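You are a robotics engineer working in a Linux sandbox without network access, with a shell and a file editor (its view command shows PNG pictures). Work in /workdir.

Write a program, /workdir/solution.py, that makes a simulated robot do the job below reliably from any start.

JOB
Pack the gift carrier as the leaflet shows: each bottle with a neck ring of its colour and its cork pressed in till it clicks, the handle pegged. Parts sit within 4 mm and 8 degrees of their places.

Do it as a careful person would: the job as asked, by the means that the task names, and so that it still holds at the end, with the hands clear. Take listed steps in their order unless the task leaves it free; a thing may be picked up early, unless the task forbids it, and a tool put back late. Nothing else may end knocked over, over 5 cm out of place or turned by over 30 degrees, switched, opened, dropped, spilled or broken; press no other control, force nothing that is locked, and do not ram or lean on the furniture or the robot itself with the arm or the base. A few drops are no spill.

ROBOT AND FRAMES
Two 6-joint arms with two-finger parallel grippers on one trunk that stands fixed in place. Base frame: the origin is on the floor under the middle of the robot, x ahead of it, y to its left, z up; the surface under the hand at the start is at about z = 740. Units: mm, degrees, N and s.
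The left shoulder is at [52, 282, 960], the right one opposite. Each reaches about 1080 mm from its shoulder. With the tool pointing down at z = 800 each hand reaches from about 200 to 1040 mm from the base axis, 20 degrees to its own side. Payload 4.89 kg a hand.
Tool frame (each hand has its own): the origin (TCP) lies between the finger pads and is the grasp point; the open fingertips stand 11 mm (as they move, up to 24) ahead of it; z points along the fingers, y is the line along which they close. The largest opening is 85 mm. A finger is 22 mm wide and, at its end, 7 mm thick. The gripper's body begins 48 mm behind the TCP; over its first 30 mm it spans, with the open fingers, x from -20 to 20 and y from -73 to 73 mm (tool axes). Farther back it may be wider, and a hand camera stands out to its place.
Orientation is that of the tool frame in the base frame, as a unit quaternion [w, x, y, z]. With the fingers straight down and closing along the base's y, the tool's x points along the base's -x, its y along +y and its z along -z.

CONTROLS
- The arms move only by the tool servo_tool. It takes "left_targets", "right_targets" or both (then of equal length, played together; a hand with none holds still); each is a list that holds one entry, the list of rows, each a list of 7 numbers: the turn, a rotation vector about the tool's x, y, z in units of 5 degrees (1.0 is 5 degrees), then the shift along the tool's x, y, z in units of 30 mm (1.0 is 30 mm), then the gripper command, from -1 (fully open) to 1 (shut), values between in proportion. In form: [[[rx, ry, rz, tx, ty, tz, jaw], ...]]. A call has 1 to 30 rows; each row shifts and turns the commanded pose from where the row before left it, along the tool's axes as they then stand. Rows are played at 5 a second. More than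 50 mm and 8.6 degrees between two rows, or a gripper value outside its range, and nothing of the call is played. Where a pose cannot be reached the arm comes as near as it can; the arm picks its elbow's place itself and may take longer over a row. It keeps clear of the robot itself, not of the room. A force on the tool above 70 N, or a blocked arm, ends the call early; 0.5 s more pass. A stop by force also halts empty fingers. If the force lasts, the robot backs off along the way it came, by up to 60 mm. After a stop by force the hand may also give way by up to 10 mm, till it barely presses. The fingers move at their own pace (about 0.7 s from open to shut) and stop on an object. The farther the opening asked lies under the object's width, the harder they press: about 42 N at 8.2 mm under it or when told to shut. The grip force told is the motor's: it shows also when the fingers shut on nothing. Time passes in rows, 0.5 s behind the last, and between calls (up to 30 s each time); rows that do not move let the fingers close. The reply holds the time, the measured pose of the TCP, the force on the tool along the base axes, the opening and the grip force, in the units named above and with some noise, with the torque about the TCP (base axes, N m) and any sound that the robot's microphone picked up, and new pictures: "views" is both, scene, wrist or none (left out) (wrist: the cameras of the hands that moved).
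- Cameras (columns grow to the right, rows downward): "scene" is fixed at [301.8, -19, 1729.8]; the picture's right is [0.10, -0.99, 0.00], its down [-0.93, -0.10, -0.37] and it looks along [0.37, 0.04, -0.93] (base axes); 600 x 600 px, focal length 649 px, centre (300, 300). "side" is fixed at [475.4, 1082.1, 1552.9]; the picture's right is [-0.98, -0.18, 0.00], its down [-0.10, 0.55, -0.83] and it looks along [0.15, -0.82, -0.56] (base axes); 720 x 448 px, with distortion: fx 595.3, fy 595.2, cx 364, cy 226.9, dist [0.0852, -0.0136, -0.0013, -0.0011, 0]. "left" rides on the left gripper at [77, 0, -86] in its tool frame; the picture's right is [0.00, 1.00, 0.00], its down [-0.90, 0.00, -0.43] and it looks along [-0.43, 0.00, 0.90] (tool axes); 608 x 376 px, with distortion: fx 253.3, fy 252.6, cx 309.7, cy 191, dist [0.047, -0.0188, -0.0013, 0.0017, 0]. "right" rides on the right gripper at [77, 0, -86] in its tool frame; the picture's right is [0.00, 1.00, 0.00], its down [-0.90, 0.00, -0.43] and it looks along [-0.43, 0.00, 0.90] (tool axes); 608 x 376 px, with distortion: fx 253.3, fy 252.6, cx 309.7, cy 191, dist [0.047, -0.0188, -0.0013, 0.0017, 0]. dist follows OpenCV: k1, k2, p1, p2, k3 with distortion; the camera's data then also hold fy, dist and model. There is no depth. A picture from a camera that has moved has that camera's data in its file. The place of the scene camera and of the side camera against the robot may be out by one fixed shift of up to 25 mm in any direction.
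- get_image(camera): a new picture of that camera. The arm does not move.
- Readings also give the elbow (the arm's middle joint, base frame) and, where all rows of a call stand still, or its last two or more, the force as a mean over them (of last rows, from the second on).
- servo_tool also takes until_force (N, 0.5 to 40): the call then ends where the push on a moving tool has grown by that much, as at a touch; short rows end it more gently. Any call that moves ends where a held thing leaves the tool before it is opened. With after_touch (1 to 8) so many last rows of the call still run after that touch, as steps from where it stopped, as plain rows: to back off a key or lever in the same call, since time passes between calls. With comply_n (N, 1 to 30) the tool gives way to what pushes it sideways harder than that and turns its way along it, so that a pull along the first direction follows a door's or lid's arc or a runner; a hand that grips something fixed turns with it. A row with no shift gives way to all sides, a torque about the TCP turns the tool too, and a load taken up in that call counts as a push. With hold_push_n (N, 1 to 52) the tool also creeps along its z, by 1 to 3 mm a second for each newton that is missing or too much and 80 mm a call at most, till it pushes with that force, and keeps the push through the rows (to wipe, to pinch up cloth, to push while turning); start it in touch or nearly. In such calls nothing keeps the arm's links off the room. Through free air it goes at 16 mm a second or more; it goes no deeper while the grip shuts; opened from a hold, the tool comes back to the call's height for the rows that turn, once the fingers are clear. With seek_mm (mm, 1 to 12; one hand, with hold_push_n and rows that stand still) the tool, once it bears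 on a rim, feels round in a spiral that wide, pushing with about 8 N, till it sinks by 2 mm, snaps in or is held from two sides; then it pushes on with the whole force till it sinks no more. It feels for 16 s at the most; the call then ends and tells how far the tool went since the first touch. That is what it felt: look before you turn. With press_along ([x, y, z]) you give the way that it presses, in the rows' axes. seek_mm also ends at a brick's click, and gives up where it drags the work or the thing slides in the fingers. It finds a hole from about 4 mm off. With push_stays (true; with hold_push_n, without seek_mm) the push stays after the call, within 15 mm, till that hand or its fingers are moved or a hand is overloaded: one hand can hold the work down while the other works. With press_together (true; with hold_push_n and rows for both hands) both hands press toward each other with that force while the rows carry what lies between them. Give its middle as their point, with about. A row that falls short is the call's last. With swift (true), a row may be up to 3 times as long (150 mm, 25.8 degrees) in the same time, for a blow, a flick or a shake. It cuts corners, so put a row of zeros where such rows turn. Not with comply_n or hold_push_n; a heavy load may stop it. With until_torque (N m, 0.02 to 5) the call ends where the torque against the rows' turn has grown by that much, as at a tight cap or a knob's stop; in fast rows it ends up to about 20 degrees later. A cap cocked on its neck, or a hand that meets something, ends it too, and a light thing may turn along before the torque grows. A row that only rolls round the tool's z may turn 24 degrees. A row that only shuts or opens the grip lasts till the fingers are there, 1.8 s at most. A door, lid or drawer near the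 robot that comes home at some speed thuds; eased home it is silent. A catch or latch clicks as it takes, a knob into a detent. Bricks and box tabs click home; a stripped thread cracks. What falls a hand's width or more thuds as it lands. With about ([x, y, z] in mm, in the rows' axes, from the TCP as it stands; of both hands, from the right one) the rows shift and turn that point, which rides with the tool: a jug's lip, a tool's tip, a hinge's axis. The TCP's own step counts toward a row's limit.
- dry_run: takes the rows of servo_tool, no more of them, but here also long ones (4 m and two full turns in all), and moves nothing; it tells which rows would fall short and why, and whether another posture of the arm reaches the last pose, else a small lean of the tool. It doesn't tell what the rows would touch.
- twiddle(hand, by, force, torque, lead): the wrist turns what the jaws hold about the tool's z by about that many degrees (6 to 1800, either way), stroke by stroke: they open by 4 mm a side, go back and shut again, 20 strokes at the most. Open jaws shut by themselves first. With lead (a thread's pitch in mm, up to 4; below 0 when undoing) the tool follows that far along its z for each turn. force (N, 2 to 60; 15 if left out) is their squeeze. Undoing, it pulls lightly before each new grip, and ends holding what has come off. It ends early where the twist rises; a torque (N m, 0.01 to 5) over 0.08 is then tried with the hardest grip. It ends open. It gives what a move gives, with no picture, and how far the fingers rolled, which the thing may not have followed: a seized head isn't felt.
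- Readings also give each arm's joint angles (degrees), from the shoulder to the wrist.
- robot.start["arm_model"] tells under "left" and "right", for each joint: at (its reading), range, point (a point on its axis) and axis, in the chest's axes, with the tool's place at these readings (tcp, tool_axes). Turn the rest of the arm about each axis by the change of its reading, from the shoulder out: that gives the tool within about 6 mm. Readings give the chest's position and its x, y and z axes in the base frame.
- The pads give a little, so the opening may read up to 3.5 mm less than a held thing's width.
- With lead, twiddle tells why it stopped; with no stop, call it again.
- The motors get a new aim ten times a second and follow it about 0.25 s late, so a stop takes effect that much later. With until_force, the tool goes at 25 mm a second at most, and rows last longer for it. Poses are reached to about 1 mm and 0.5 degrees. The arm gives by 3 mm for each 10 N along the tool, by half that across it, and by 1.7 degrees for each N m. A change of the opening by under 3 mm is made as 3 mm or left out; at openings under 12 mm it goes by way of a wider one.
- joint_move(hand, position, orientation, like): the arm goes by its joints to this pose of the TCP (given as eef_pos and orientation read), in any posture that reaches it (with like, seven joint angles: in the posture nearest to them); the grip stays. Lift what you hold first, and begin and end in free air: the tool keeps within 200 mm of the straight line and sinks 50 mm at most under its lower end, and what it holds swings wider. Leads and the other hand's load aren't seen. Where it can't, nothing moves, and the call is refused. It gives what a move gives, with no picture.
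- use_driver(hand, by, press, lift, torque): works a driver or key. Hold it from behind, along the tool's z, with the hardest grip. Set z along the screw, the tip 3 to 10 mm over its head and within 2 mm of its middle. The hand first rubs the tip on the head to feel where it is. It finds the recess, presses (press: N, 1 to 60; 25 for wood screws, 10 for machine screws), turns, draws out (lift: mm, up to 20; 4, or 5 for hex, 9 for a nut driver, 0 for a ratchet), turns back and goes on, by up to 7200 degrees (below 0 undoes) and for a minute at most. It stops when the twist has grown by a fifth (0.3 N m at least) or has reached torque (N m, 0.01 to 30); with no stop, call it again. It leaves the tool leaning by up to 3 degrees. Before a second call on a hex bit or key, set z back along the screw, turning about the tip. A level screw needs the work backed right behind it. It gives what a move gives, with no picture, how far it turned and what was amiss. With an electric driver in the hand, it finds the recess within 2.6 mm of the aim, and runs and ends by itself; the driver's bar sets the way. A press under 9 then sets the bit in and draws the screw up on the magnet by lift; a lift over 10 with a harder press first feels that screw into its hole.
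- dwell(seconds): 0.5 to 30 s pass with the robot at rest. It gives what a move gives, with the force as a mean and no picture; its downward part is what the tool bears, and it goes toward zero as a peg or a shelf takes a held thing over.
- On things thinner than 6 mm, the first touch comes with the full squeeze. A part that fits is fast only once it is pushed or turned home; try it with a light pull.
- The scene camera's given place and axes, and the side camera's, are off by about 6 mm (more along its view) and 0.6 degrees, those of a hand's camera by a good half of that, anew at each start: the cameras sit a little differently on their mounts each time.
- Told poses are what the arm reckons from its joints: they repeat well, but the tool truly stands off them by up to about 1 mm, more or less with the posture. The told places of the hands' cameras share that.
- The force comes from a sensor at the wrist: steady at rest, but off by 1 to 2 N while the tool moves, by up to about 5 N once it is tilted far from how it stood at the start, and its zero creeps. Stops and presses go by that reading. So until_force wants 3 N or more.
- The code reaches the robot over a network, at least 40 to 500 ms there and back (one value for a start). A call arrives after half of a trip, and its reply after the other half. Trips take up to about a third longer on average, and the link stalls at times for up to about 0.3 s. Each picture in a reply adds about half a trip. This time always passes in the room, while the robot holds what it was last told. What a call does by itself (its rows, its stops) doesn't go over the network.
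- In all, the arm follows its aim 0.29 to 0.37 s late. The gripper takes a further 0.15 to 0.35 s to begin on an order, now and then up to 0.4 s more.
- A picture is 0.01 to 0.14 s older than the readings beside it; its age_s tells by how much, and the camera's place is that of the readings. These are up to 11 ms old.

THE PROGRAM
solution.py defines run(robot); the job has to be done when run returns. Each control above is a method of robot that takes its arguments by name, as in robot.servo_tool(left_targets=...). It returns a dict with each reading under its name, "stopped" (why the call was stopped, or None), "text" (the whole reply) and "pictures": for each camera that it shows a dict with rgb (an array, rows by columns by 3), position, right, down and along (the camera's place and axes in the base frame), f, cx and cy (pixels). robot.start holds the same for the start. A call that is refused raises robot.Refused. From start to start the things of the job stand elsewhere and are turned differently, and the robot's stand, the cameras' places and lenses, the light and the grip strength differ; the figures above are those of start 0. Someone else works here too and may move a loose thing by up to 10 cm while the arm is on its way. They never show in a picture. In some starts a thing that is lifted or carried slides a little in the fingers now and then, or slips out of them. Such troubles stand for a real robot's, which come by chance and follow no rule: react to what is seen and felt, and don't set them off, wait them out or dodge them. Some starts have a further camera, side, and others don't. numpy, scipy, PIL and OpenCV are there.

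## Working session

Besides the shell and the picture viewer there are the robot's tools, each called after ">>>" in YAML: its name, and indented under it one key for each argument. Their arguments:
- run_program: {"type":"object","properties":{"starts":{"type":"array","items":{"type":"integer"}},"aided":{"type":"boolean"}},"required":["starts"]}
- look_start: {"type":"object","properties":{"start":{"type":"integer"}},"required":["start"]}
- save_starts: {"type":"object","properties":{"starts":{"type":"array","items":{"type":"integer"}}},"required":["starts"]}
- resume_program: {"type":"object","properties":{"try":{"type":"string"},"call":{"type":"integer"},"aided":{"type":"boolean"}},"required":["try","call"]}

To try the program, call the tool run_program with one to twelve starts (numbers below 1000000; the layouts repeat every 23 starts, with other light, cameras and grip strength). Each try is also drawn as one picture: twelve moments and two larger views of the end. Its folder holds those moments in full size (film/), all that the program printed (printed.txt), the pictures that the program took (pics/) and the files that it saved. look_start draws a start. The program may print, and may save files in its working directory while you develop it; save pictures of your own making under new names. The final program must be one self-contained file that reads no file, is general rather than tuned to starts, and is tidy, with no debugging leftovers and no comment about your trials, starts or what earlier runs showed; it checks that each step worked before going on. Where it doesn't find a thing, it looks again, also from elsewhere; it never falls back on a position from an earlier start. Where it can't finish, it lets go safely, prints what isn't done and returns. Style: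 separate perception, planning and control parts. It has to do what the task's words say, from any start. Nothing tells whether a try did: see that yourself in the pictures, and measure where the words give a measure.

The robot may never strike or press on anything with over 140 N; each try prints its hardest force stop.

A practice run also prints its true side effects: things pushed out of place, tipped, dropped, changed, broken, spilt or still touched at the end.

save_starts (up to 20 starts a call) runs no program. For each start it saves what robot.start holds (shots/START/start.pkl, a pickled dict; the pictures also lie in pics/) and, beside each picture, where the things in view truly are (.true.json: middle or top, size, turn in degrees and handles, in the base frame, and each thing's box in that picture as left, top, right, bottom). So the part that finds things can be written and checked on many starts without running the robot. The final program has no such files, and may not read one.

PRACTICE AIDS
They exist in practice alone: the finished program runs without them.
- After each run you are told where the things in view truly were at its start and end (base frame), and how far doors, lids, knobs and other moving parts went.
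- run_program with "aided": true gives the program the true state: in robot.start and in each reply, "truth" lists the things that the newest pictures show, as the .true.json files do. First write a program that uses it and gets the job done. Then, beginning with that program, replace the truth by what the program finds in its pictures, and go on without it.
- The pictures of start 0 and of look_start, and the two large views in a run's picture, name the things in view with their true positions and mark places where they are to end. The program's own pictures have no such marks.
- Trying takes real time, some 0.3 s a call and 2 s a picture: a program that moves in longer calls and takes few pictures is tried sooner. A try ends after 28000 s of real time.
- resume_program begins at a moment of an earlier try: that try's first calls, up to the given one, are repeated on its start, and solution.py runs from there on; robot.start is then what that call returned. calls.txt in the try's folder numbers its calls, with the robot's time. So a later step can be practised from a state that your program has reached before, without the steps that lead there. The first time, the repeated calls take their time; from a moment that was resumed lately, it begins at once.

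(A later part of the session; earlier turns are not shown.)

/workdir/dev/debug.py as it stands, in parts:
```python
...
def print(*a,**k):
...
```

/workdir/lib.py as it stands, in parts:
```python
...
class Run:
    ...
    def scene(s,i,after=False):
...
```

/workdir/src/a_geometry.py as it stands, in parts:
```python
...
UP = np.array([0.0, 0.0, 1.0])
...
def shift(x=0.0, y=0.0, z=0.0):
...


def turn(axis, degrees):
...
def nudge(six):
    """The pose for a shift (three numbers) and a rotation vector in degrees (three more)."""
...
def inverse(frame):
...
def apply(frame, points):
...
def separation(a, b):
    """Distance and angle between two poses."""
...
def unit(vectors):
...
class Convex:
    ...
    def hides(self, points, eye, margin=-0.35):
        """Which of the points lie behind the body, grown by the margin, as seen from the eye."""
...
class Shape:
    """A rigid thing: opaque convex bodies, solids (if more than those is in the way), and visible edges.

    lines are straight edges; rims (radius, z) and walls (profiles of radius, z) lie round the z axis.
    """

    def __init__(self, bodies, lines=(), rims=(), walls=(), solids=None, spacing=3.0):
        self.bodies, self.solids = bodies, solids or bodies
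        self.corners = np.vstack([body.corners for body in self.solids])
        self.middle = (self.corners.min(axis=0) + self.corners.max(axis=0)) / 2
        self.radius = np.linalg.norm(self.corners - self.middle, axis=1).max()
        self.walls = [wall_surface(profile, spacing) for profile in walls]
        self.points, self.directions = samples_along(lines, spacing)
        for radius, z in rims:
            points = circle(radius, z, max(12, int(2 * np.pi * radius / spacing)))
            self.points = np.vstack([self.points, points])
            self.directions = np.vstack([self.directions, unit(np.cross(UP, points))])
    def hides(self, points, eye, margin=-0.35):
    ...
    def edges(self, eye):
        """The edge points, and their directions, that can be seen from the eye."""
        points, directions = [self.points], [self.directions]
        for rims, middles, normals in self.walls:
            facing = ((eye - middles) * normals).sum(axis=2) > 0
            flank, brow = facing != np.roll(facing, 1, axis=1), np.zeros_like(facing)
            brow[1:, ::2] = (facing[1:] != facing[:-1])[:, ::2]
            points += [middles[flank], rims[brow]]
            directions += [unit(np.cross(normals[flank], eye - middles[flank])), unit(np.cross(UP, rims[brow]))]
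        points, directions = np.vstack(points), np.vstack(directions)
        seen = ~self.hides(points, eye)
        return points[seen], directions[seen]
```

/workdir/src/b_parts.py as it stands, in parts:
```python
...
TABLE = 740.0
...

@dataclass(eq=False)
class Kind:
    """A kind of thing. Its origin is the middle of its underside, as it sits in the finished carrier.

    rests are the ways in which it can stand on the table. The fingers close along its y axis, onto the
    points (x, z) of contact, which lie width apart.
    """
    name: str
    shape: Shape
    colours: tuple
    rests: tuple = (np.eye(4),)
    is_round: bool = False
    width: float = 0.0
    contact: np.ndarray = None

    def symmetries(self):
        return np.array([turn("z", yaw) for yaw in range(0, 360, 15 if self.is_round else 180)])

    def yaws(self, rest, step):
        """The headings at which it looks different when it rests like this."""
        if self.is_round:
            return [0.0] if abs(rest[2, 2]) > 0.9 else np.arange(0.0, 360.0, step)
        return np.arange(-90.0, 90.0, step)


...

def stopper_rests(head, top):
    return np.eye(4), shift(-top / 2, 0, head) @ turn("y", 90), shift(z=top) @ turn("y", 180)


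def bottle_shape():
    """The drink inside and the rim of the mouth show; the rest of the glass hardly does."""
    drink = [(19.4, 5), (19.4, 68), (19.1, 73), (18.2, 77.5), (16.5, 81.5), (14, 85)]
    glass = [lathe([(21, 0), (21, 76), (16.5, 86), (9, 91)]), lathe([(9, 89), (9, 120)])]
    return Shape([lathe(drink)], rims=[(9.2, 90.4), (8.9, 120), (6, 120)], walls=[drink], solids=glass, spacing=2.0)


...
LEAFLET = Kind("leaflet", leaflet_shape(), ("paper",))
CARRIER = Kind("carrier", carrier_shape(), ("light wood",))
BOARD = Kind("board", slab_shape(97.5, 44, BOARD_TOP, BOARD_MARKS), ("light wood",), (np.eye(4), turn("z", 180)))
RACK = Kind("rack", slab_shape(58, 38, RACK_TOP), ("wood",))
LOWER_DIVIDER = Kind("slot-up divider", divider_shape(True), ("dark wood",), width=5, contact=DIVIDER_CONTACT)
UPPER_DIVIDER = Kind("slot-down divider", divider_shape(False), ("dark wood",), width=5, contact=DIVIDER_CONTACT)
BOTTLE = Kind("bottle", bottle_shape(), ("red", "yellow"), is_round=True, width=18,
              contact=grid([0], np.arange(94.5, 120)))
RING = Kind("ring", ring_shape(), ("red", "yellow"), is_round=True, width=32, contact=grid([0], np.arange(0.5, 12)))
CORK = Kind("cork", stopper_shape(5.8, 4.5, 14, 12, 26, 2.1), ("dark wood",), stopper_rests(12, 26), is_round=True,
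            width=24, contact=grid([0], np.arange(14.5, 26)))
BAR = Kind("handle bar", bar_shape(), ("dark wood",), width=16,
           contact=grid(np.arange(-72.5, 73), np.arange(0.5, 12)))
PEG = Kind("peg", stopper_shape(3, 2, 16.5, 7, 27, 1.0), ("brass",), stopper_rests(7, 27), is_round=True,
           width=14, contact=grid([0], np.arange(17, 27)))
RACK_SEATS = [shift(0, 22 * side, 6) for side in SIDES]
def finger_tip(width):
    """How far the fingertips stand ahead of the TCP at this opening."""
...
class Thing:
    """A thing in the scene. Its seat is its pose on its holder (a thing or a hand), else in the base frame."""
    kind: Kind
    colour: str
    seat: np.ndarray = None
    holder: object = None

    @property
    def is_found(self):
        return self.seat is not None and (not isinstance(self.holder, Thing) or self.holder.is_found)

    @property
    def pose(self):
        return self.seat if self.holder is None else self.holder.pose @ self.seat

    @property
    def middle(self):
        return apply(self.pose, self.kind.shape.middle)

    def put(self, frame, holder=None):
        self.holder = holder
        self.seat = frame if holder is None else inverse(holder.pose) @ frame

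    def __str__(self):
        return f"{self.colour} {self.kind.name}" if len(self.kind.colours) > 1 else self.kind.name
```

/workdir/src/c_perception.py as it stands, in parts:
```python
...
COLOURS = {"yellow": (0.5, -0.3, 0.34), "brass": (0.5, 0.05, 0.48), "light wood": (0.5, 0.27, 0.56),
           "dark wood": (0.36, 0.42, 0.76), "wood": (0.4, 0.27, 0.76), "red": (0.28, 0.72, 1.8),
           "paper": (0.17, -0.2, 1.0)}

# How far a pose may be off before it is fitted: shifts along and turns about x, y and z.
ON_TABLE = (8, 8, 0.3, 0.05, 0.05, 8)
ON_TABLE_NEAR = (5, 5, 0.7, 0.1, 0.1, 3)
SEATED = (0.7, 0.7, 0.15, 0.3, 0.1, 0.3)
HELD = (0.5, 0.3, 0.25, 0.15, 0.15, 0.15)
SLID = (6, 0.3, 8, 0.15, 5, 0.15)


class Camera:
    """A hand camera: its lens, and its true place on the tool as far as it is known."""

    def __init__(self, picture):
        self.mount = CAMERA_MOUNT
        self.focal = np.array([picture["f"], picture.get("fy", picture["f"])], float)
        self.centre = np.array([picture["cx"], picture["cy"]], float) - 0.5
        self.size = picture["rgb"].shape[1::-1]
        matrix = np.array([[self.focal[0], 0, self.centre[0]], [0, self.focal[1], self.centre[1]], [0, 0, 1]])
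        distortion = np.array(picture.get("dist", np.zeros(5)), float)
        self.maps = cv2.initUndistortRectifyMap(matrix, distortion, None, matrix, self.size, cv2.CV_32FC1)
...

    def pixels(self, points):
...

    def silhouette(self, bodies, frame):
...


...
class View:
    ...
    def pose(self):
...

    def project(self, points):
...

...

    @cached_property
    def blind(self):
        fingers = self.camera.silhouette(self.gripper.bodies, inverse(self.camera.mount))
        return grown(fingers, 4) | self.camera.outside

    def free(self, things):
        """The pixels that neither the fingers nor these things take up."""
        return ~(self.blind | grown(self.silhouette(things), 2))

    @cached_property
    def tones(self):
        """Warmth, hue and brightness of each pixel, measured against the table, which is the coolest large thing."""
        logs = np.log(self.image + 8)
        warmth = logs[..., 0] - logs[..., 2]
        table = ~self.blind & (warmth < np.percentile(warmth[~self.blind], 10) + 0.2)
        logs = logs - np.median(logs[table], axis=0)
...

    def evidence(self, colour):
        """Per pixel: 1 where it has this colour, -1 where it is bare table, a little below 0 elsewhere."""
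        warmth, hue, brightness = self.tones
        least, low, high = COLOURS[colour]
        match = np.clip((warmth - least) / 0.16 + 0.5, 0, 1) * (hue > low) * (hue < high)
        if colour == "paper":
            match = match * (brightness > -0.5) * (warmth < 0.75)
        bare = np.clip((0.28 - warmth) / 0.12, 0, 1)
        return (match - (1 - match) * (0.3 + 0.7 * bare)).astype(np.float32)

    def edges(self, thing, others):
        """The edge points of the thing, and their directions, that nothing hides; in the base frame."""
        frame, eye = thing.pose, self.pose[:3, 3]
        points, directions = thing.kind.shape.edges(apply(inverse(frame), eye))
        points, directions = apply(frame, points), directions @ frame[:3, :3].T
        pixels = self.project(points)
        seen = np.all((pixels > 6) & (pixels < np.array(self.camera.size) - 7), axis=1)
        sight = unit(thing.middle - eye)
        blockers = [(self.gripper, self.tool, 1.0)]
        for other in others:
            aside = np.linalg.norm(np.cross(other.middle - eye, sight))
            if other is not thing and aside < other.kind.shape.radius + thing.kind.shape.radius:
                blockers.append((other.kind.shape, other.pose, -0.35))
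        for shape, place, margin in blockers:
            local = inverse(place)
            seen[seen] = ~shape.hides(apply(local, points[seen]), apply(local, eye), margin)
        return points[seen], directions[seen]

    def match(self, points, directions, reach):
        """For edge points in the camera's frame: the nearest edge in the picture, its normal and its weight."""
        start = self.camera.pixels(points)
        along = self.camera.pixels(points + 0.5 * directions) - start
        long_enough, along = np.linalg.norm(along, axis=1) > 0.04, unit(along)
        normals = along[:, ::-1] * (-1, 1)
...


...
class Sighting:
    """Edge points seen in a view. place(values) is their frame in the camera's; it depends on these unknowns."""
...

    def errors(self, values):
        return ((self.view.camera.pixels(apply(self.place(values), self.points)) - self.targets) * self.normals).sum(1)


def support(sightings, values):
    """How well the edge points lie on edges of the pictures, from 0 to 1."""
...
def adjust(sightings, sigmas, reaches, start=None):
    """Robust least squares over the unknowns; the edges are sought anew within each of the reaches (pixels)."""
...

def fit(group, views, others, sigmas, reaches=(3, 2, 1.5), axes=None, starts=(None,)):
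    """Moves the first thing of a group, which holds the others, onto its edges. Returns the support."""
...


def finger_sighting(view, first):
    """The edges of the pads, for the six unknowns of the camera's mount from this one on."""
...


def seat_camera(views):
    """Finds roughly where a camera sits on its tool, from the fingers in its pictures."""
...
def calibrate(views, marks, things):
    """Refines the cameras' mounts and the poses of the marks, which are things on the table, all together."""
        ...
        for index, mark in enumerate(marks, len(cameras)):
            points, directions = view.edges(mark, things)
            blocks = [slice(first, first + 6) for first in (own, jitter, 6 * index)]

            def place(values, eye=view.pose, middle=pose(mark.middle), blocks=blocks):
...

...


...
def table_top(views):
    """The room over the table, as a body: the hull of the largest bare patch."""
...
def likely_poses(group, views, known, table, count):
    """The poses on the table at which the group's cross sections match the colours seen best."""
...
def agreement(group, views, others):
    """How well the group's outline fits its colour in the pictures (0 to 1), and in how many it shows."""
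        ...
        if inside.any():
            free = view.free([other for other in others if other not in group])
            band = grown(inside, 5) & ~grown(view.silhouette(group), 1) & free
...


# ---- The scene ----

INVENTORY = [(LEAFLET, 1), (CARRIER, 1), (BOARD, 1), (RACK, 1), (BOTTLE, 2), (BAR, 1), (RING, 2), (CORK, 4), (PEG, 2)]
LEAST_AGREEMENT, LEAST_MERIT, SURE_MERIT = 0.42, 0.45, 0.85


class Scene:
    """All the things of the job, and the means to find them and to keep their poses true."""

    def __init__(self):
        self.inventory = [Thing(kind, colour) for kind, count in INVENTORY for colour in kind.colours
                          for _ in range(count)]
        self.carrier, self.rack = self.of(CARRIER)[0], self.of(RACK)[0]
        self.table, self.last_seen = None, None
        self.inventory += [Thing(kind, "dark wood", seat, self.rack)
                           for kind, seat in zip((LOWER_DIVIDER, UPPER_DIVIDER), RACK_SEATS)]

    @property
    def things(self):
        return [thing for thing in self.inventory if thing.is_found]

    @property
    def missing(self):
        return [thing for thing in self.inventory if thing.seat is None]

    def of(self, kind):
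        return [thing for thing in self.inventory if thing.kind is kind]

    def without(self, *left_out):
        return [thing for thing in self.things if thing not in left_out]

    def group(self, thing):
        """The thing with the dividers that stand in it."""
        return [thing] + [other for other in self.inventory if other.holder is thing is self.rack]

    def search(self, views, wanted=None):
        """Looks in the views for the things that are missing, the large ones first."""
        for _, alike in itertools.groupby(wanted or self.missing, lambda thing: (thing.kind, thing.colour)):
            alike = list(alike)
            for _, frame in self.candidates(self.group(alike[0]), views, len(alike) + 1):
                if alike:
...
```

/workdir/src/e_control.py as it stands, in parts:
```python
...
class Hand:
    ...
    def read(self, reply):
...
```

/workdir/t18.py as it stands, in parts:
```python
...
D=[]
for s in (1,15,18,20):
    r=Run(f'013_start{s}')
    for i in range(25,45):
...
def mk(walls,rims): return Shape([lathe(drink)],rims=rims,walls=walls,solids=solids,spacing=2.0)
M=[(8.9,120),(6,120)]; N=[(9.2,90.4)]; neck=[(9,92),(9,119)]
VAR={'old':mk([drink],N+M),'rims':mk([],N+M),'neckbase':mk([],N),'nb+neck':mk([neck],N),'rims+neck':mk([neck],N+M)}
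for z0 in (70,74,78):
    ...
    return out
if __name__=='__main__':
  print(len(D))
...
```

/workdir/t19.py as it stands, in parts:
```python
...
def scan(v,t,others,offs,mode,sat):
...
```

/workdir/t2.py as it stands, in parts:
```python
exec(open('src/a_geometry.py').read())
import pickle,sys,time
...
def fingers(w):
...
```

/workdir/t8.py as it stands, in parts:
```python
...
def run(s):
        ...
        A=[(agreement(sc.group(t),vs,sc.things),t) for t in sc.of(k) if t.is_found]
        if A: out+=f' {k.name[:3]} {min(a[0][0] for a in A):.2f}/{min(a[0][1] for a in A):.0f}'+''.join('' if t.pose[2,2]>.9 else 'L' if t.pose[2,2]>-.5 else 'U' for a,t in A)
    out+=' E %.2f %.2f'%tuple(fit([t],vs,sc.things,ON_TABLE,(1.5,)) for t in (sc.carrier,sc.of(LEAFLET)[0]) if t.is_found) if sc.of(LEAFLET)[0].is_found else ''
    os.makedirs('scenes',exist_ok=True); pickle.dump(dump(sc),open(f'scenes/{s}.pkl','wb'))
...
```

View /workdir/v/a.png

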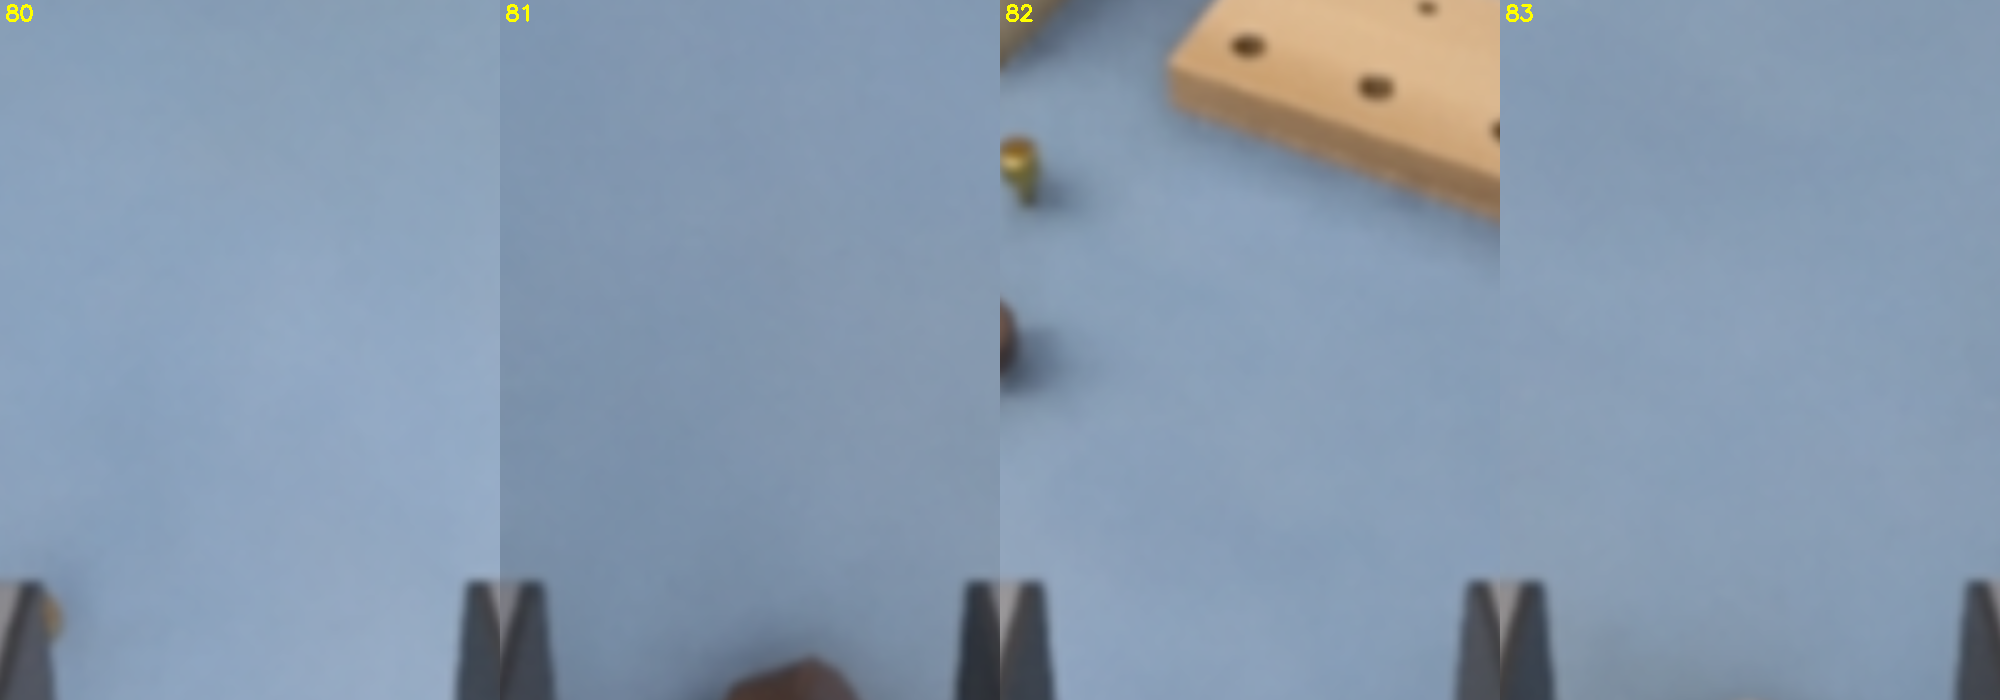

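```bash
cd /workdir && export OMP_NUM_THREADS=1 OPENBLAS_NUM_THREADS=1 && cp -r src src_013 && python3 - <<'E'
p='src/c_perception.py'; s=open(p).read()
old=s[s.index('    def match(self, points, directions, reach):\n        """For edge points'):s.index('    def match(self, points, directions, reach):\n        """For edge points')]
s=s.replace('''    def match(self, points, directions, reach):
        """For edge points''','''    @cached_property
    def gradients(self):
        return [cv2.Sobel(self.image, -1, *order) / 8 for order in ((1, 0), (0, 1))]

    def contrast(self, pixels, along):
        """From 0 to 1: how clear an edge that runs along these directions the picture has at these pixels."""
        right, down = (cv2.remap(gradient, pixels.astype(np.float32), None, cv2.INTER_LINEAR)
                       for gradient in self.gradients)
        across, lengthwise = (np.linalg.norm(right * x[:, None] + down * y[:, None], axis=-1)
                              for x, y in ((-along[:, 1], along[:, 0]), along.T))
        strength = (across - lengthwise).clip(0)
        return strength / (strength + 8)

    def match(self, points, directions, reach):
        """For edge points''')
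s=s.replace('''    def errors(self, values):
        return ((self.view.camera.pixels(apply(self.place(values), self.points)) - self.targets) * self.normals).sum(1)
''','''    def pixels(self, values):
        return self.view.camera.pixels(apply(self.place(values), self.points))

    def errors(self, values):
        return ((self.pixels(values) - self.targets) * self.normals).sum(axis=1)

    def contrast(self, changes):
        """The contrast summed over the edge points, for each of these changes of their frame."""
        frame, camera, every = self.place(np.zeros(6)), self.view.camera, len(self.points) // 120 + 1
        points, frames = self.points[::every], (frame @ changes).astype(np.float32)
        steps = camera.pixels(apply(frame, points + self.directions[::every])) - camera.pixels(apply(frame, points))
        pixels = camera.pixels(points.astype(np.float32) @ frames[:, :3, :3].swapaxes(1, 2) + frames[:, None, :3, 3])
        lengths = every * np.linalg.norm(steps, axis=1)
        return self.view.contrast(pixels, unit(steps).astype(np.float32)) @ lengths, lengths.sum()
''')
old=s[s.index('def fit(group'):s.index('def finger_sighting')]
new='''def scan(sightings, sigmas):
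    """Tries a grid of shifts and turns within the sigmas. Returns the one that lays the points best on edges."""
    rates = np.max([[np.linalg.norm(sighting.pixels(trial) - sighting.pixels(0 * trial), axis=1).mean()
                     for trial in np.eye(6)] for sighting in sightings], axis=0) + 1e-3
    step = 0.7
    while np.prod(2 * (sigmas * rates // step) + 1) > 5000:
        step *= 1.1
    trials = np.array(list(itertools.product(*[np.arange(-count, count + 1) for count in sigmas * rates // step])))
    trials *= step / rates
    changes = np.tile(np.eye(4), (len(trials), 1, 1))
    changes[:, :3, :3], changes[:, :3, 3] = Rotation.from_rotvec(trials[:, 3:], degrees=True).as_matrix(), trials[:, :3]
    contrasts, lengths = zip(*[sighting.contrast(changes) for sighting in sightings])
    return trials[np.argmax(sum(contrasts) / sum(lengths) - 0.02 * ((trials / sigmas) ** 2).sum(axis=1))]


def fit(group, views, others, sigmas, axes=None):
    """Moves the first thing of a group, which holds the others, onto its edges. Returns the support."""
    thing = group[0]
    pivot = pose(thing.middle) if axes is None else axes
    sightings = []
    for view, member in itertools.product(views, group):
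        points, directions = view.edges(member, others + group)
        if len(points) >= 4:
            sightings.append(Sighting(view, apply(inverse(pivot), points), directions @ pivot[:3, :3],
                                      lambda values, seen=inverse(view.pose) @ pivot: seen @ nudge(values), list(range(6))))
    if not sightings:
        return 0.0
    values = adjust(sightings, sigmas, (2, 1.5, 1.5), scan(sightings, np.array(sigmas)))
    thing.put(pivot @ nudge(values) @ inverse(pivot) @ thing.pose, thing.holder)
    return support(sightings, values)


'''
s=s.replace(old,new)
open(p,'w').write(s)
E
cat > t20.py <<'E'
from t18 import *
flank=[(20.8,10),(20.8,70)]
VAR={'old':mk([drink],N+M),'rims':mk([],N+M),'rims+neck':mk([neck],N+M),'r+fl':mk([flank],N+M),'r+n+fl':mk([flank,neck],N+M),'r+dfl':mk([[(19.4,30),(19.4,70)]],N+M),'r+n+dfl':mk([[(19.4,30),(19.4,70)],neck],N+M)}
for s in (1,15,18,20):
    r=Run(f'013_start{s}')
    for i in range(45,90):
        if i>=len(r.log): break
        e=r.log[i]; v=r.view(i); sc=r.scene(i,True)
        U=[u for u in e['truth'] or [] if 'bottle' in u['name'] and 'carrier' not in u['name']]
        C=[u for u in e['truth'] or [] if 'carrier' in u['name']]
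        t=min(sc.of(BOTTLE),key=lambda t:np.linalg.norm(t.pose[:2,3]-v.tool[:2,3]))
        if not U or not C or not t.is_found or np.linalg.norm(t.pose[:2,3]-v.tool[:2,3])>30 or not any(isinstance(x.holder,FakeHand) for x in r.scene(i).things): continue
        u=min(U,key=lambda u:np.linalg.norm(u['centre']-t.middle))
        if np.linalg.norm(u['centre']-t.middle)<7: D.append((v,sc,t,np.array(u['centre']),'R' if any(x.holder is t and x.kind is RING for x in sc.things) else 'S',0))
def test(name):
    shape=VAR[name]; shape.middle=np.array([0,0,60.]); BOTTLE.shape=shape; out=f'{name:10s}'; R={}
    rng=np.random.default_rng(0)
    for v,sc,t,c,held,d in D:
        hold,seat=t.holder,t.seat
        t.put(pose(c-(0,0,60)+np.append(rng.normal(0,1,2),0)),hold)
        e=fit([t],[v],sc.things,ON_TABLE if held is False else (3,3,.15,.2,.2,.1)); err=t.middle-c; t.seat=seat
        ax=unit(v.tool[:3,0]*(1,1,0)); R.setdefault((t.colour if d else '-',held if not d else 'H' if held else 'N' if d<230 else 'F'),[]).append((err@ax,err@np.cross(UP,ax),e))
    for k in sorted(R): a=np.array(R[k]); out+=f' |{k[0][0]}{k[1]} {a[:,0].mean():+.1f}±{a[:,0].std():.1f} y{a[:,1].std():.1f} e{a[:,2].mean():.2f}'
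    return out
if __name__=='__main__':
  print(len(D))
  with Pool(2) as p:
    for o in p.imap(test,VAR): print(o,flush=True)
E
time python3 t20.py
```

```text
Traceback (most recent call last):
  File "/workdir/t20.py", line 11, in <module>
    t=min(sc.of(BOTTLE),key=lambda t:np.linalg.norm(t.pose[:2,3]-v.tool[:2,3]))
  File "/workdir/t20.py", line 11, in <lambda>
    t=min(sc.of(BOTTLE),key=lambda t:np.linalg.norm(t.pose[:2,3]-v.tool[:2,3]))
                                                    ^^^^^^
  File "/workdir/src/b_parts.py", line 194, in pose
    return self.seat if self.holder is None else self.holder.pose @ self.seat
                                                 ~~~~~~~~~~~~~~~~~^~~~~~~~~~~
ValueError: matmul: Input operand 0 does not have enough dimensions (has 0, gufunc core with signature (n?,k),(k,m?)->(n?,m?) requires 1)

real	0m3.873s
user	0m3.024s
sys	0m0.585s
```

```bash
cd /workdir && export OMP_NUM_THREADS=1 OPENBLAS_NUM_THREADS=1 && sed -i 's/        if i>=len(r.log): break/        if i>=len(r.log) or r.scene(i,True).missing: break/' t20.py && time python3 t20.py
```

```text
104
old        |-R -0.3±1.4 y1.6 e0.50 |-S +0.1±1.4 y1.3 e0.47 |rF -1.1±1.8 y0.7 e0.46 |rH +1.0±1.2 y1.2 e0.37 |rN -0.2±1.0 y1.3 e0.36 |yF +0.0±0.7 y0.6 e0.54 |yH +0.2±1.1 y0.8 e0.42 |yN -0.6±0.5 y0.3 e0.54
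rims       |-R -0.6±1.3 y1.1 e0.29 |-S -0.4±1.1 y0.7 e0.51 |rF -0.0±0.6 y1.3 e0.53 |rH +0.6±0.4 y0.7 e0.46 |rN +0.2±0.3 y0.7 e0.48 |yF +0.5±1.3 y0.5 e0.40 |yH +0.2±0.6 y0.9 e0.36 |yN -0.2±0.4 y0.6 e0.38
rims+neck  |-R -0.1±1.6 y1.0 e0.31 |-S -0.3±1.3 y0.7 e0.52 |rF +0.1±0.5 y1.2 e0.58 |rH +0.6±0.4 y0.7 e0.47 |rN +0.6±1.2 y0.8 e0.48 |yF +0.6±1.2 y0.6 e0.49 |yH +0.3±0.6 y0.9 e0.37 |yN -0.0±0.4 y0.5 e0.41
r+fl       |-R -0.2±1.3 y1.3 e0.44 |-S +0.4±1.1 y1.0 e0.56 |rF -0.1±1.4 y1.9 e0.35 |rH +0.7±0.4 y0.8 e0.51 |rN +0.2±0.2 y0.7 e0.46 |yF -1.5±1.6 y1.6 e0.45 |yH +0.3±0.6 y0.7 e0.45 |yN -2.4±2.5 y1.0 e0.39
r+n+fl     |-R -0.0±1.2 y1.1 e0.43 |-S +0.4±0.9 y0.8 e0.57 |rF -1.1±2.5 y0.5 e0.48 |rH +0.7±0.4 y0.8 e0.50 |rN +0.2±0.2 y0.8 e0.46 |yF -1.3±1.6 y0.7 e0.44 |yH -0.3±1.2 y0.8 e0.44 |yN -0.3±3.1 y1.0 e0.35
r+dfl      |-R -0.1±1.4 y1.1 e0.40 |-S +0.2±1.6 y1.3 e0.51 |rF +0.0±0.9 y0.8 e0.46 |rH +0.6±0.4 y1.2 e0.41 |rN +0.1±0.4 y1.0 e0.41 |yF -0.8±1.0 y0.3 e0.51 |yH +0.1±0.9 y1.1 e0.44 |yN -0.4±2.1 y0.4 e0.46
r+n+dfl    |-R -0.2±1.5 y1.1 e0.38 |-S +0.2±1.6 y1.3 e0.52 |rF +0.1±0.8 y1.2 e0.47 |rH +0.8±0.7 y1.0 e0.41 |rN +0.2±0.3 y0.8 e0.41 |yF -0.2±0.8 y0.7 e0.53 |yH +0.3±0.8 y1.1 e0.43 |yN +0.7±2.8 y0.6 e0.43
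real	0m9.457s
user	0m12.477s
sys	0m2.094s
```

```bash
cd /workdir && export OMP_NUM_THREADS=1 OPENBLAS_NUM_THREADS=1 && python3 - <<'E'
p='src/a_geometry.py'; s=open(p).read()
s=s.replace('''    lines are straight edges; rims (radius, z) and walls (profiles of radius, z) lie round the z axis.
    """

    def __init__(self, bodies, lines=(), rims=(), walls=(), solids=None, spacing=3.0):
        self.bodies, self.solids = bodies, solids or bodies''','''    lines are straight edges; rims (radius, z) and walls (profiles of radius, z) lie round the z axis.
    The walls of a thing of glass show only from the side.
    """

    def __init__(self, bodies, lines=(), rims=(), walls=(), solids=None, spacing=3.0, glass=False):
        self.bodies, self.solids, self.glass = bodies, solids or bodies, glass''')
s=s.replace('''        for rims, middles, normals in self.walls:''','''        for rims, middles, normals in () if self.glass and unit(eye - self.middle)[2] > 0.75 else self.walls:''')
open(p,'w').write(s)

p='src/b_parts.py'; s=open(p).read()
old=s[s.index('    rests are the ways'):s.index('    def symmetries')]
new='''    tilts are the angles about its y axis at which it can rest on the table. The fingers close along that
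    axis, onto the points (x, z) of contact, which lie width apart.
    """
    name: str
    shape: Shape
    colours: tuple
    tilts: tuple = (0,)
    is_round: bool = False
    width: float = 0.0
    contact: np.ndarray = None

    @cached_property
    def rests(self):
        """Its pose at each of the tilts, on a level plane through the origin and with its middle over that."""
        frames = [turn("y", tilt) for tilt in self.tilts]
        return [shift(-frame[0, 2] * self.shape.middle[2], 0, -apply(frame, self.shape.corners)[:, 2].min()) @ frame
                for frame in frames]

'''
s=s.replace(old,new)
old=s[s.index('def stopper_rests'):s.index('def bottle_shape')]
s=s.replace(old,'')
s=s.replace('''walls=[drink], solids=glass, spacing=2.0)''','''solids=glass, spacing=2.0, glass=True,
                 walls=[[(19.4, 10), (19.4, 70)], [(9, 92), (9, 119)]])''')
s=s.replace('''("light wood",), (np.eye(4), turn("z", 180)))''','''("light wood",))''')
s=s.replace('stopper_rests(12, 26)','(0, 64, 90, 180)').replace('stopper_rests(7, 27)','(0, 73, 90, 180)')
s=s.replace('''        return np.arange(-90.0, 90.0, step)''','''        return np.arange(-90.0, 90.0, step)''')
open(p,'w').write(s)

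p='src/c_perception.py'; s=open(p).read()
old=s[s.index('# How far a pose may be off'):s.index('class Camera')]
new='''# How far a pose may be off before it is fitted: shifts along and turns about x, y and z.
ON_TABLE = (8, 8, 0.3, 0.05, 0.05, 8)
ON_TABLE_WIDE = (22, 22, 0.3, 0.05, 0.05, 16)
HELD = (0.6, 0.3, 0.3, 0.15, 0.3, 0.15)
SLID = (7, 0.3, 8, 0.15, 8, 0.15)
PLAY = {BOTTLE: (2, 2, 0.15, 0.2, 0.2, 0.1), RING: (2.5, 2.5, 0.5, 0.3, 0.3, 0.1), BAR: (4, 0.4, 0.3, 0.1, 0.1, 0.2)}
LEAST_PLAY = (0.8, 0.8, 0.3, 0.3, 0.1, 0.3)


'''
s=s.replace(old,new)
old=s[s.index('    def evidence(self, colour):'):s.index('    @cached_property\n    def gradients')]
new='''    def evidence(self, colour):
        """Per pixel: 1 where it has this colour, -1 where it is bare table, a little below 0 elsewhere."""
        if colour not in self.evidences:
            warmth, hue, brightness = self.tones
            least, low, high = COLOURS[colour]
            match = np.clip((warmth - least) / 0.16 + 0.5, 0, 1) * (hue > low) * (hue < high)
            if colour == "paper":
                match = match * (brightness > -0.5) * (warmth < 0.75)
            bare = np.clip((0.28 - warmth) / 0.12, 0, 1)
            self.evidences[colour] = (match - (1 - match) * (0.3 + 0.7 * bare)).astype(np.float32)
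        return self.evidences[colour]

    def in_line(self, thing, others):
        """Those of the others that lie near the line of sight to the thing, before or behind it."""
        eye = self.pose[:3, 3]
        sight = unit(thing.middle - eye)
        return [other for other in others if other is not thing and np.linalg.norm(np.cross(other.middle - eye, sight))
                < other.kind.shape.radius + thing.kind.shape.radius + 8]

    def edges(self, thing, others):
        """The edge points of the thing that nothing hides, with their directions and their share of all."""
        frame, eye = thing.pose, self.pose[:3, 3]
        points, directions = thing.kind.shape.edges(apply(inverse(frame), eye))
        points, directions = apply(frame, points), directions @ frame[:3, :3].T
        pixels = self.project(points)
        seen = np.all((pixels > 6) & (pixels < np.array(self.camera.size) - 7), axis=1)
        blockers = [(other.kind.shape, other.pose, -0.35) for other in self.in_line(thing, others)]
        for shape, place, margin in [(self.gripper, self.tool, 1.0)] + blockers:
            local = inverse(place)
            seen[seen] = ~shape.hides(apply(local, points[seen]), apply(local, eye), margin)
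        return points[seen], directions[seen], seen.sum() / max(len(seen), 1)

'''
s=s.replace(old,new)
s=s.replace('''.clip(0)

    @property
    def pose(self):
        return self.tool''','''.clip(0)
        self.evidences = {}

    @property
    def pose(self):
        return self.tool''')
s=s.replace('points, directions = view.edges(member','points, directions, _ = view.edges(member').replace('points, directions = view.edges(mark','points, directions, _ = view.edges(mark')
s=s.replace('''            free = view.free([other for other in others if other not in group])''','''            free = view.free([other for other in view.in_line(group[0], others) if other not in group])''')
old=s[s.index('# ---- The scene ----'):]
new='''# ---- The scene ----

INVENTORY = [(LEAFLET, 1), (CARRIER, 1), (BOARD, 1), (RACK, 1), (BOTTLE, 2), (BAR, 1), (RING, 2), (CORK, 4), (PEG, 2)]
LEAST_AGREEMENT, LEAST_SUPPORT, SURE_MERIT = 0.42, 0.42, 1.0


class Scene:
    """All the things of the job, and the means to find them and to keep their poses true."""

    def __init__(self):
        self.inventory = [Thing(kind, colour) for kind, count in INVENTORY for colour in kind.colours
                          for _ in range(count)]
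        self.carrier, self.rack, self.table = self.of(CARRIER)[0], self.of(RACK)[0], None
        self.inventory += [Thing(kind, "dark wood", seat, self.rack)
                           for kind, seat in zip((LOWER_DIVIDER, UPPER_DIVIDER), RACK_SEATS)]

    @property
    def things(self):
        return [thing for thing in self.inventory if thing.is_found]

    @property
    def missing(self):
        return [thing for thing in self.inventory if thing.seat is None]

    def of(self, kind):
        return [thing for thing in self.inventory if thing.kind is kind]

    def without(self, *left_out):
        return [thing for thing in self.things if thing not in left_out]

    def group(self, thing):
        """The thing with the dividers that stand in it."""
        return [thing] + [other for other in self.inventory if other.holder is thing is self.rack]

    def forget(self, thing):
        thing.last_pose, thing.seat, thing.holder = thing.pose, None, None

    def try_pose(self, thing, frame, views, sigmas):
        """Fits a thing on the table from this pose on. Returns the outcome."""
        thing.put(frame)
        edges = fit(self.group(thing), views, self.things, sigmas)
        return Finding(thing.pose, edges, *agreement(self.group(thing), views, self.things))

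    def best_pose(self, thing, frame, views):
        """The best fit on the table near this pose; in doubt it seeks wider, and tries how else the thing can lie."""
        findings = [self.try_pose(thing, frame, views, ON_TABLE)]
        if findings[0].merit < SURE_MERIT:
            findings.append(self.try_pose(thing, frame, views, ON_TABLE_WIDE))
        best = max(findings, key=lambda finding: finding.merit)
        if thing.kind is BOARD:
            findings.append(self.try_pose(thing, best.pose @ turn("z", 180), views, ON_TABLE))
        elif len(thing.kind.rests) > 1 and best.colour > 0.25 and (best.edges < 0.6 or best.pose[2, 2] < 0.9):
            spot = shift(*apply(best.pose, thing.kind.shape.middle)[:2], TABLE)
            near = sorted(views, key=lambda view: np.linalg.norm(view.pose[:3, 3] - spot[:3, 3]))[:4]
            others = [self.try_pose(thing, spot @ turn("z", yaw) @ rest, near, ON_TABLE[:5] + (16,))
                      for rest in thing.kind.rests for yaw in thing.kind.yaws(rest, 30)]
            findings += [self.try_pose(thing, other.pose, views, ON_TABLE)
                         for other in sorted(others, key=lambda finding: -finding.merit)[:3]]
        return max(findings, key=lambda finding: finding.merit)

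    def search(self, views, wanted=None):
        """Looks in the views for the things that are missing, the large ones first."""
        for _, alike in itertools.groupby(wanted or self.missing, lambda thing: (thing.kind, thing.colour)):
            alike, known, frames = list(alike), self.things, []
            first = alike[0]
            for rest in first.kind.rests:
                if abs(rest[2, 2]) > 0.9 or first.kind.shape.radius > 30:
                    first.put(rest)
                    frames += [frame for frame in likely_poses(self.group(first), views, known, self.table, len(alike) + 1)
                               if all(separation(frame, other)[0] > 30 for other in frames)]
            findings = [self.best_pose(first, frame, views) for frame in frames]
            first.seat = None
            for finding in sorted(findings, key=lambda finding: -finding.merit):
                if alike:
                    alike[0].put(finding.pose)
                    colour, seen = agreement(self.group(alike[0]), views, self.things)
                    if colour > LEAST_AGREEMENT and seen > 0.7:
                        alike.pop(0).turn_as_before()
                    else:
                        alike[0].seat = None

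    def first_survey(self, views):
        """Calibrates the cameras on the fingers, the carrier and the board, and finds everything else."""
        for camera in dict.fromkeys(view.camera for view in views):
            seat_camera([view for view in views if view.camera is camera][:2])
        self.table = table_top(views)
        self.search(views, self.missing[:3])
        marks = [thing for thing in self.things if thing.kind is not LEAFLET]
        for _ in range(2):
            calibrate(views, marks, self.things)
        self.search(views)

    def tell_dividers_apart(self, views):
        """Decides which of the dividers in the rack has its slot upward. Returns how clear the case is."""
        dividers, merits = self.group(self.rack)[1:], []
        for seats in (RACK_SEATS, RACK_SEATS[::-1]):
            for divider, seat in zip(dividers, seats):
                divider.seat = seat
            edges = sum(fit([divider], views, self.things, (1.5, 1.5, 0.15, 0.3, 0.3, 0.5)) for divider in dividers)
            merits.append((edges, [divider.seat for divider in dividers]))
        for divider, seat in zip(dividers, max(merits, key=lambda merit: merit[0])[1]):
            divider.seat = seat
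        return abs(merits[0][0] - merits[1][0])

    def shows(self, thing, view):
        """Whether enough of the thing lies open to the view to tell where it is."""
        return view.edges(thing, self.things)[2] > 0.3

    def locate(self, thing, view):
        """Fits a thing that stands on the table anew. Returns whether it is still there."""
        thing.last_pose = thing.pose
        if not self.shows(thing, view):
            return True
        finding = self.best_pose(thing, thing.pose, [view])
        is_there = finding.edges > LEAST_SUPPORT or finding.colour > LEAST_AGREEMENT and thing is not self.carrier
        thing.put(finding.pose if is_there else thing.last_pose)
        return is_there

    def refit(self, thing, view):
        """Fits a thing anew, after what it sits in. Returns whether that which stands on the table is still there."""
        if thing.holder is None:
            return self.locate(thing, view)
        if not self.refit(thing.holder, view):
            return False
        if self.shows(thing, view):
            fit([thing], [view], self.things, PLAY.get(thing.kind, LEAST_PLAY), thing.pose @ pose(thing.kind.shape.middle))
        return True

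    def review(self, view):
        """Forgets the place of each thing on the table that this view shows to be gone."""
        for thing in self.things:
            if thing.holder is None and thing.kind is not LEAFLET:
                colour, seen = agreement(self.group(thing), [view], self.things)
                near = np.linalg.norm(thing.middle - view.pose[:3, 3]) < 420
                if near and seen > 0.8 and colour < 0.2 and not self.locate(thing, view):
                    self.forget(thing)

    def fit_in_hand(self, thing, view):
        """Finds how a thing sits between the fingers. Returns whether it has slid."""
        if not self.shows(thing, view):
            return False
        pads = view.tool @ shift(z=finger_tip(thing.kind.width) - 6)
        steady = fit([thing], [view], self.things, HELD, pads)
        seat = thing.seat
        if fit([thing], [view], self.things, SLID, pads) > steady + 0.15:
            return True
        thing.seat = seat
        return False
'''
s=s.replace(old,new)
s=s.replace('''# ---- The scene ----
''','''@dataclass
class Finding:
    """A fitted pose: the support that its edges have, how well its colour agrees, and in how many views it shows."""
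    pose: np.ndarray
    edges: float
    colour: float
    seen: float

    @property
    def merit(self):
        return self.colour + 0.6 * self.edges if self.seen else 1.7 * self.edges


# ---- The scene ----
''')
open(p,'w').write(s)
p='src/b_parts.py'; s=open(p).read()
s=s.replace('''    holder: object = None

    @property
    def is_found''','''    holder: object = None
    last_pose: np.ndarray = None

    @property
    def is_found''')
s=s.replace('''    def __str__(self):''','''    def turn_as_before(self):
        """Of the poses in which it looks alike, takes the one that is nearest to its last."""
        if self.last_pose is not None and self.kind is not BOARD:
            self.put(min(self.pose @ self.kind.symmetries(), key=lambda frame: separation(self.last_pose, frame)[1]))

    def __str__(self):''')
open(p,'w').write(s)
s=open('t8.py').read()
s=s.replace("fit([t],vs,sc.things,ON_TABLE,(1.5,))","fit([t],vs,sc.things,ON_TABLE)").replace("'L' if t.pose[2,2]>-.5","'l' if t.pose[2,2]>.2 else 'L' if t.pose[2,2]>-.5")
open('t8.py','w').write(s)
E
cp -r scenes scenes_old; time python3 t8.py 0 1 5 17
```

```text
 0 36s miss [] div 0.13 near fing 0.92 0.93 err max 0.9  divider | lea 0.84/4 car 0.97/7 boa 0.97/7 rac 0.96/5 bot 0.55/3 han 0.85/5 rin 0.95/4 cor 0.75/3U peg 0.62/4 E 0.80 0.86
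 1 41s miss [] div 0.10 near fing 0.88 0.93 | lea 0.80/6 car 0.97/11 boa 0.97/10 rac 0.97/6 bot 0.58/5 han 0.84/9 rin 0.87/6 cor 0.76/5 peg 0.65/8 E 0.75 0.80
 5 38s miss [] div 0.13 near fing 0.93 0.94 err max 1.5 n bottle | lea 0.84/1 car 0.98/7 boa 0.97/7 rac 0.98/6 bot 0.64/3 han 0.85/4 rin 0.95/4 cor 0.77/5l peg 0.75/3 E 0.83 0.88
17 45s miss [] div 0.16 near fing 0.95 0.94 | lea 0.83/5 car 0.97/8 boa 0.97/10 rac 0.96/6 bot 0.70/4 han 0.84/11 rin 0.95/5 cor 0.79/5U peg 0.71/5 E 0.83 0.85
real	1m30.635s
user	2m37.155s
sys	0m8.006s
```

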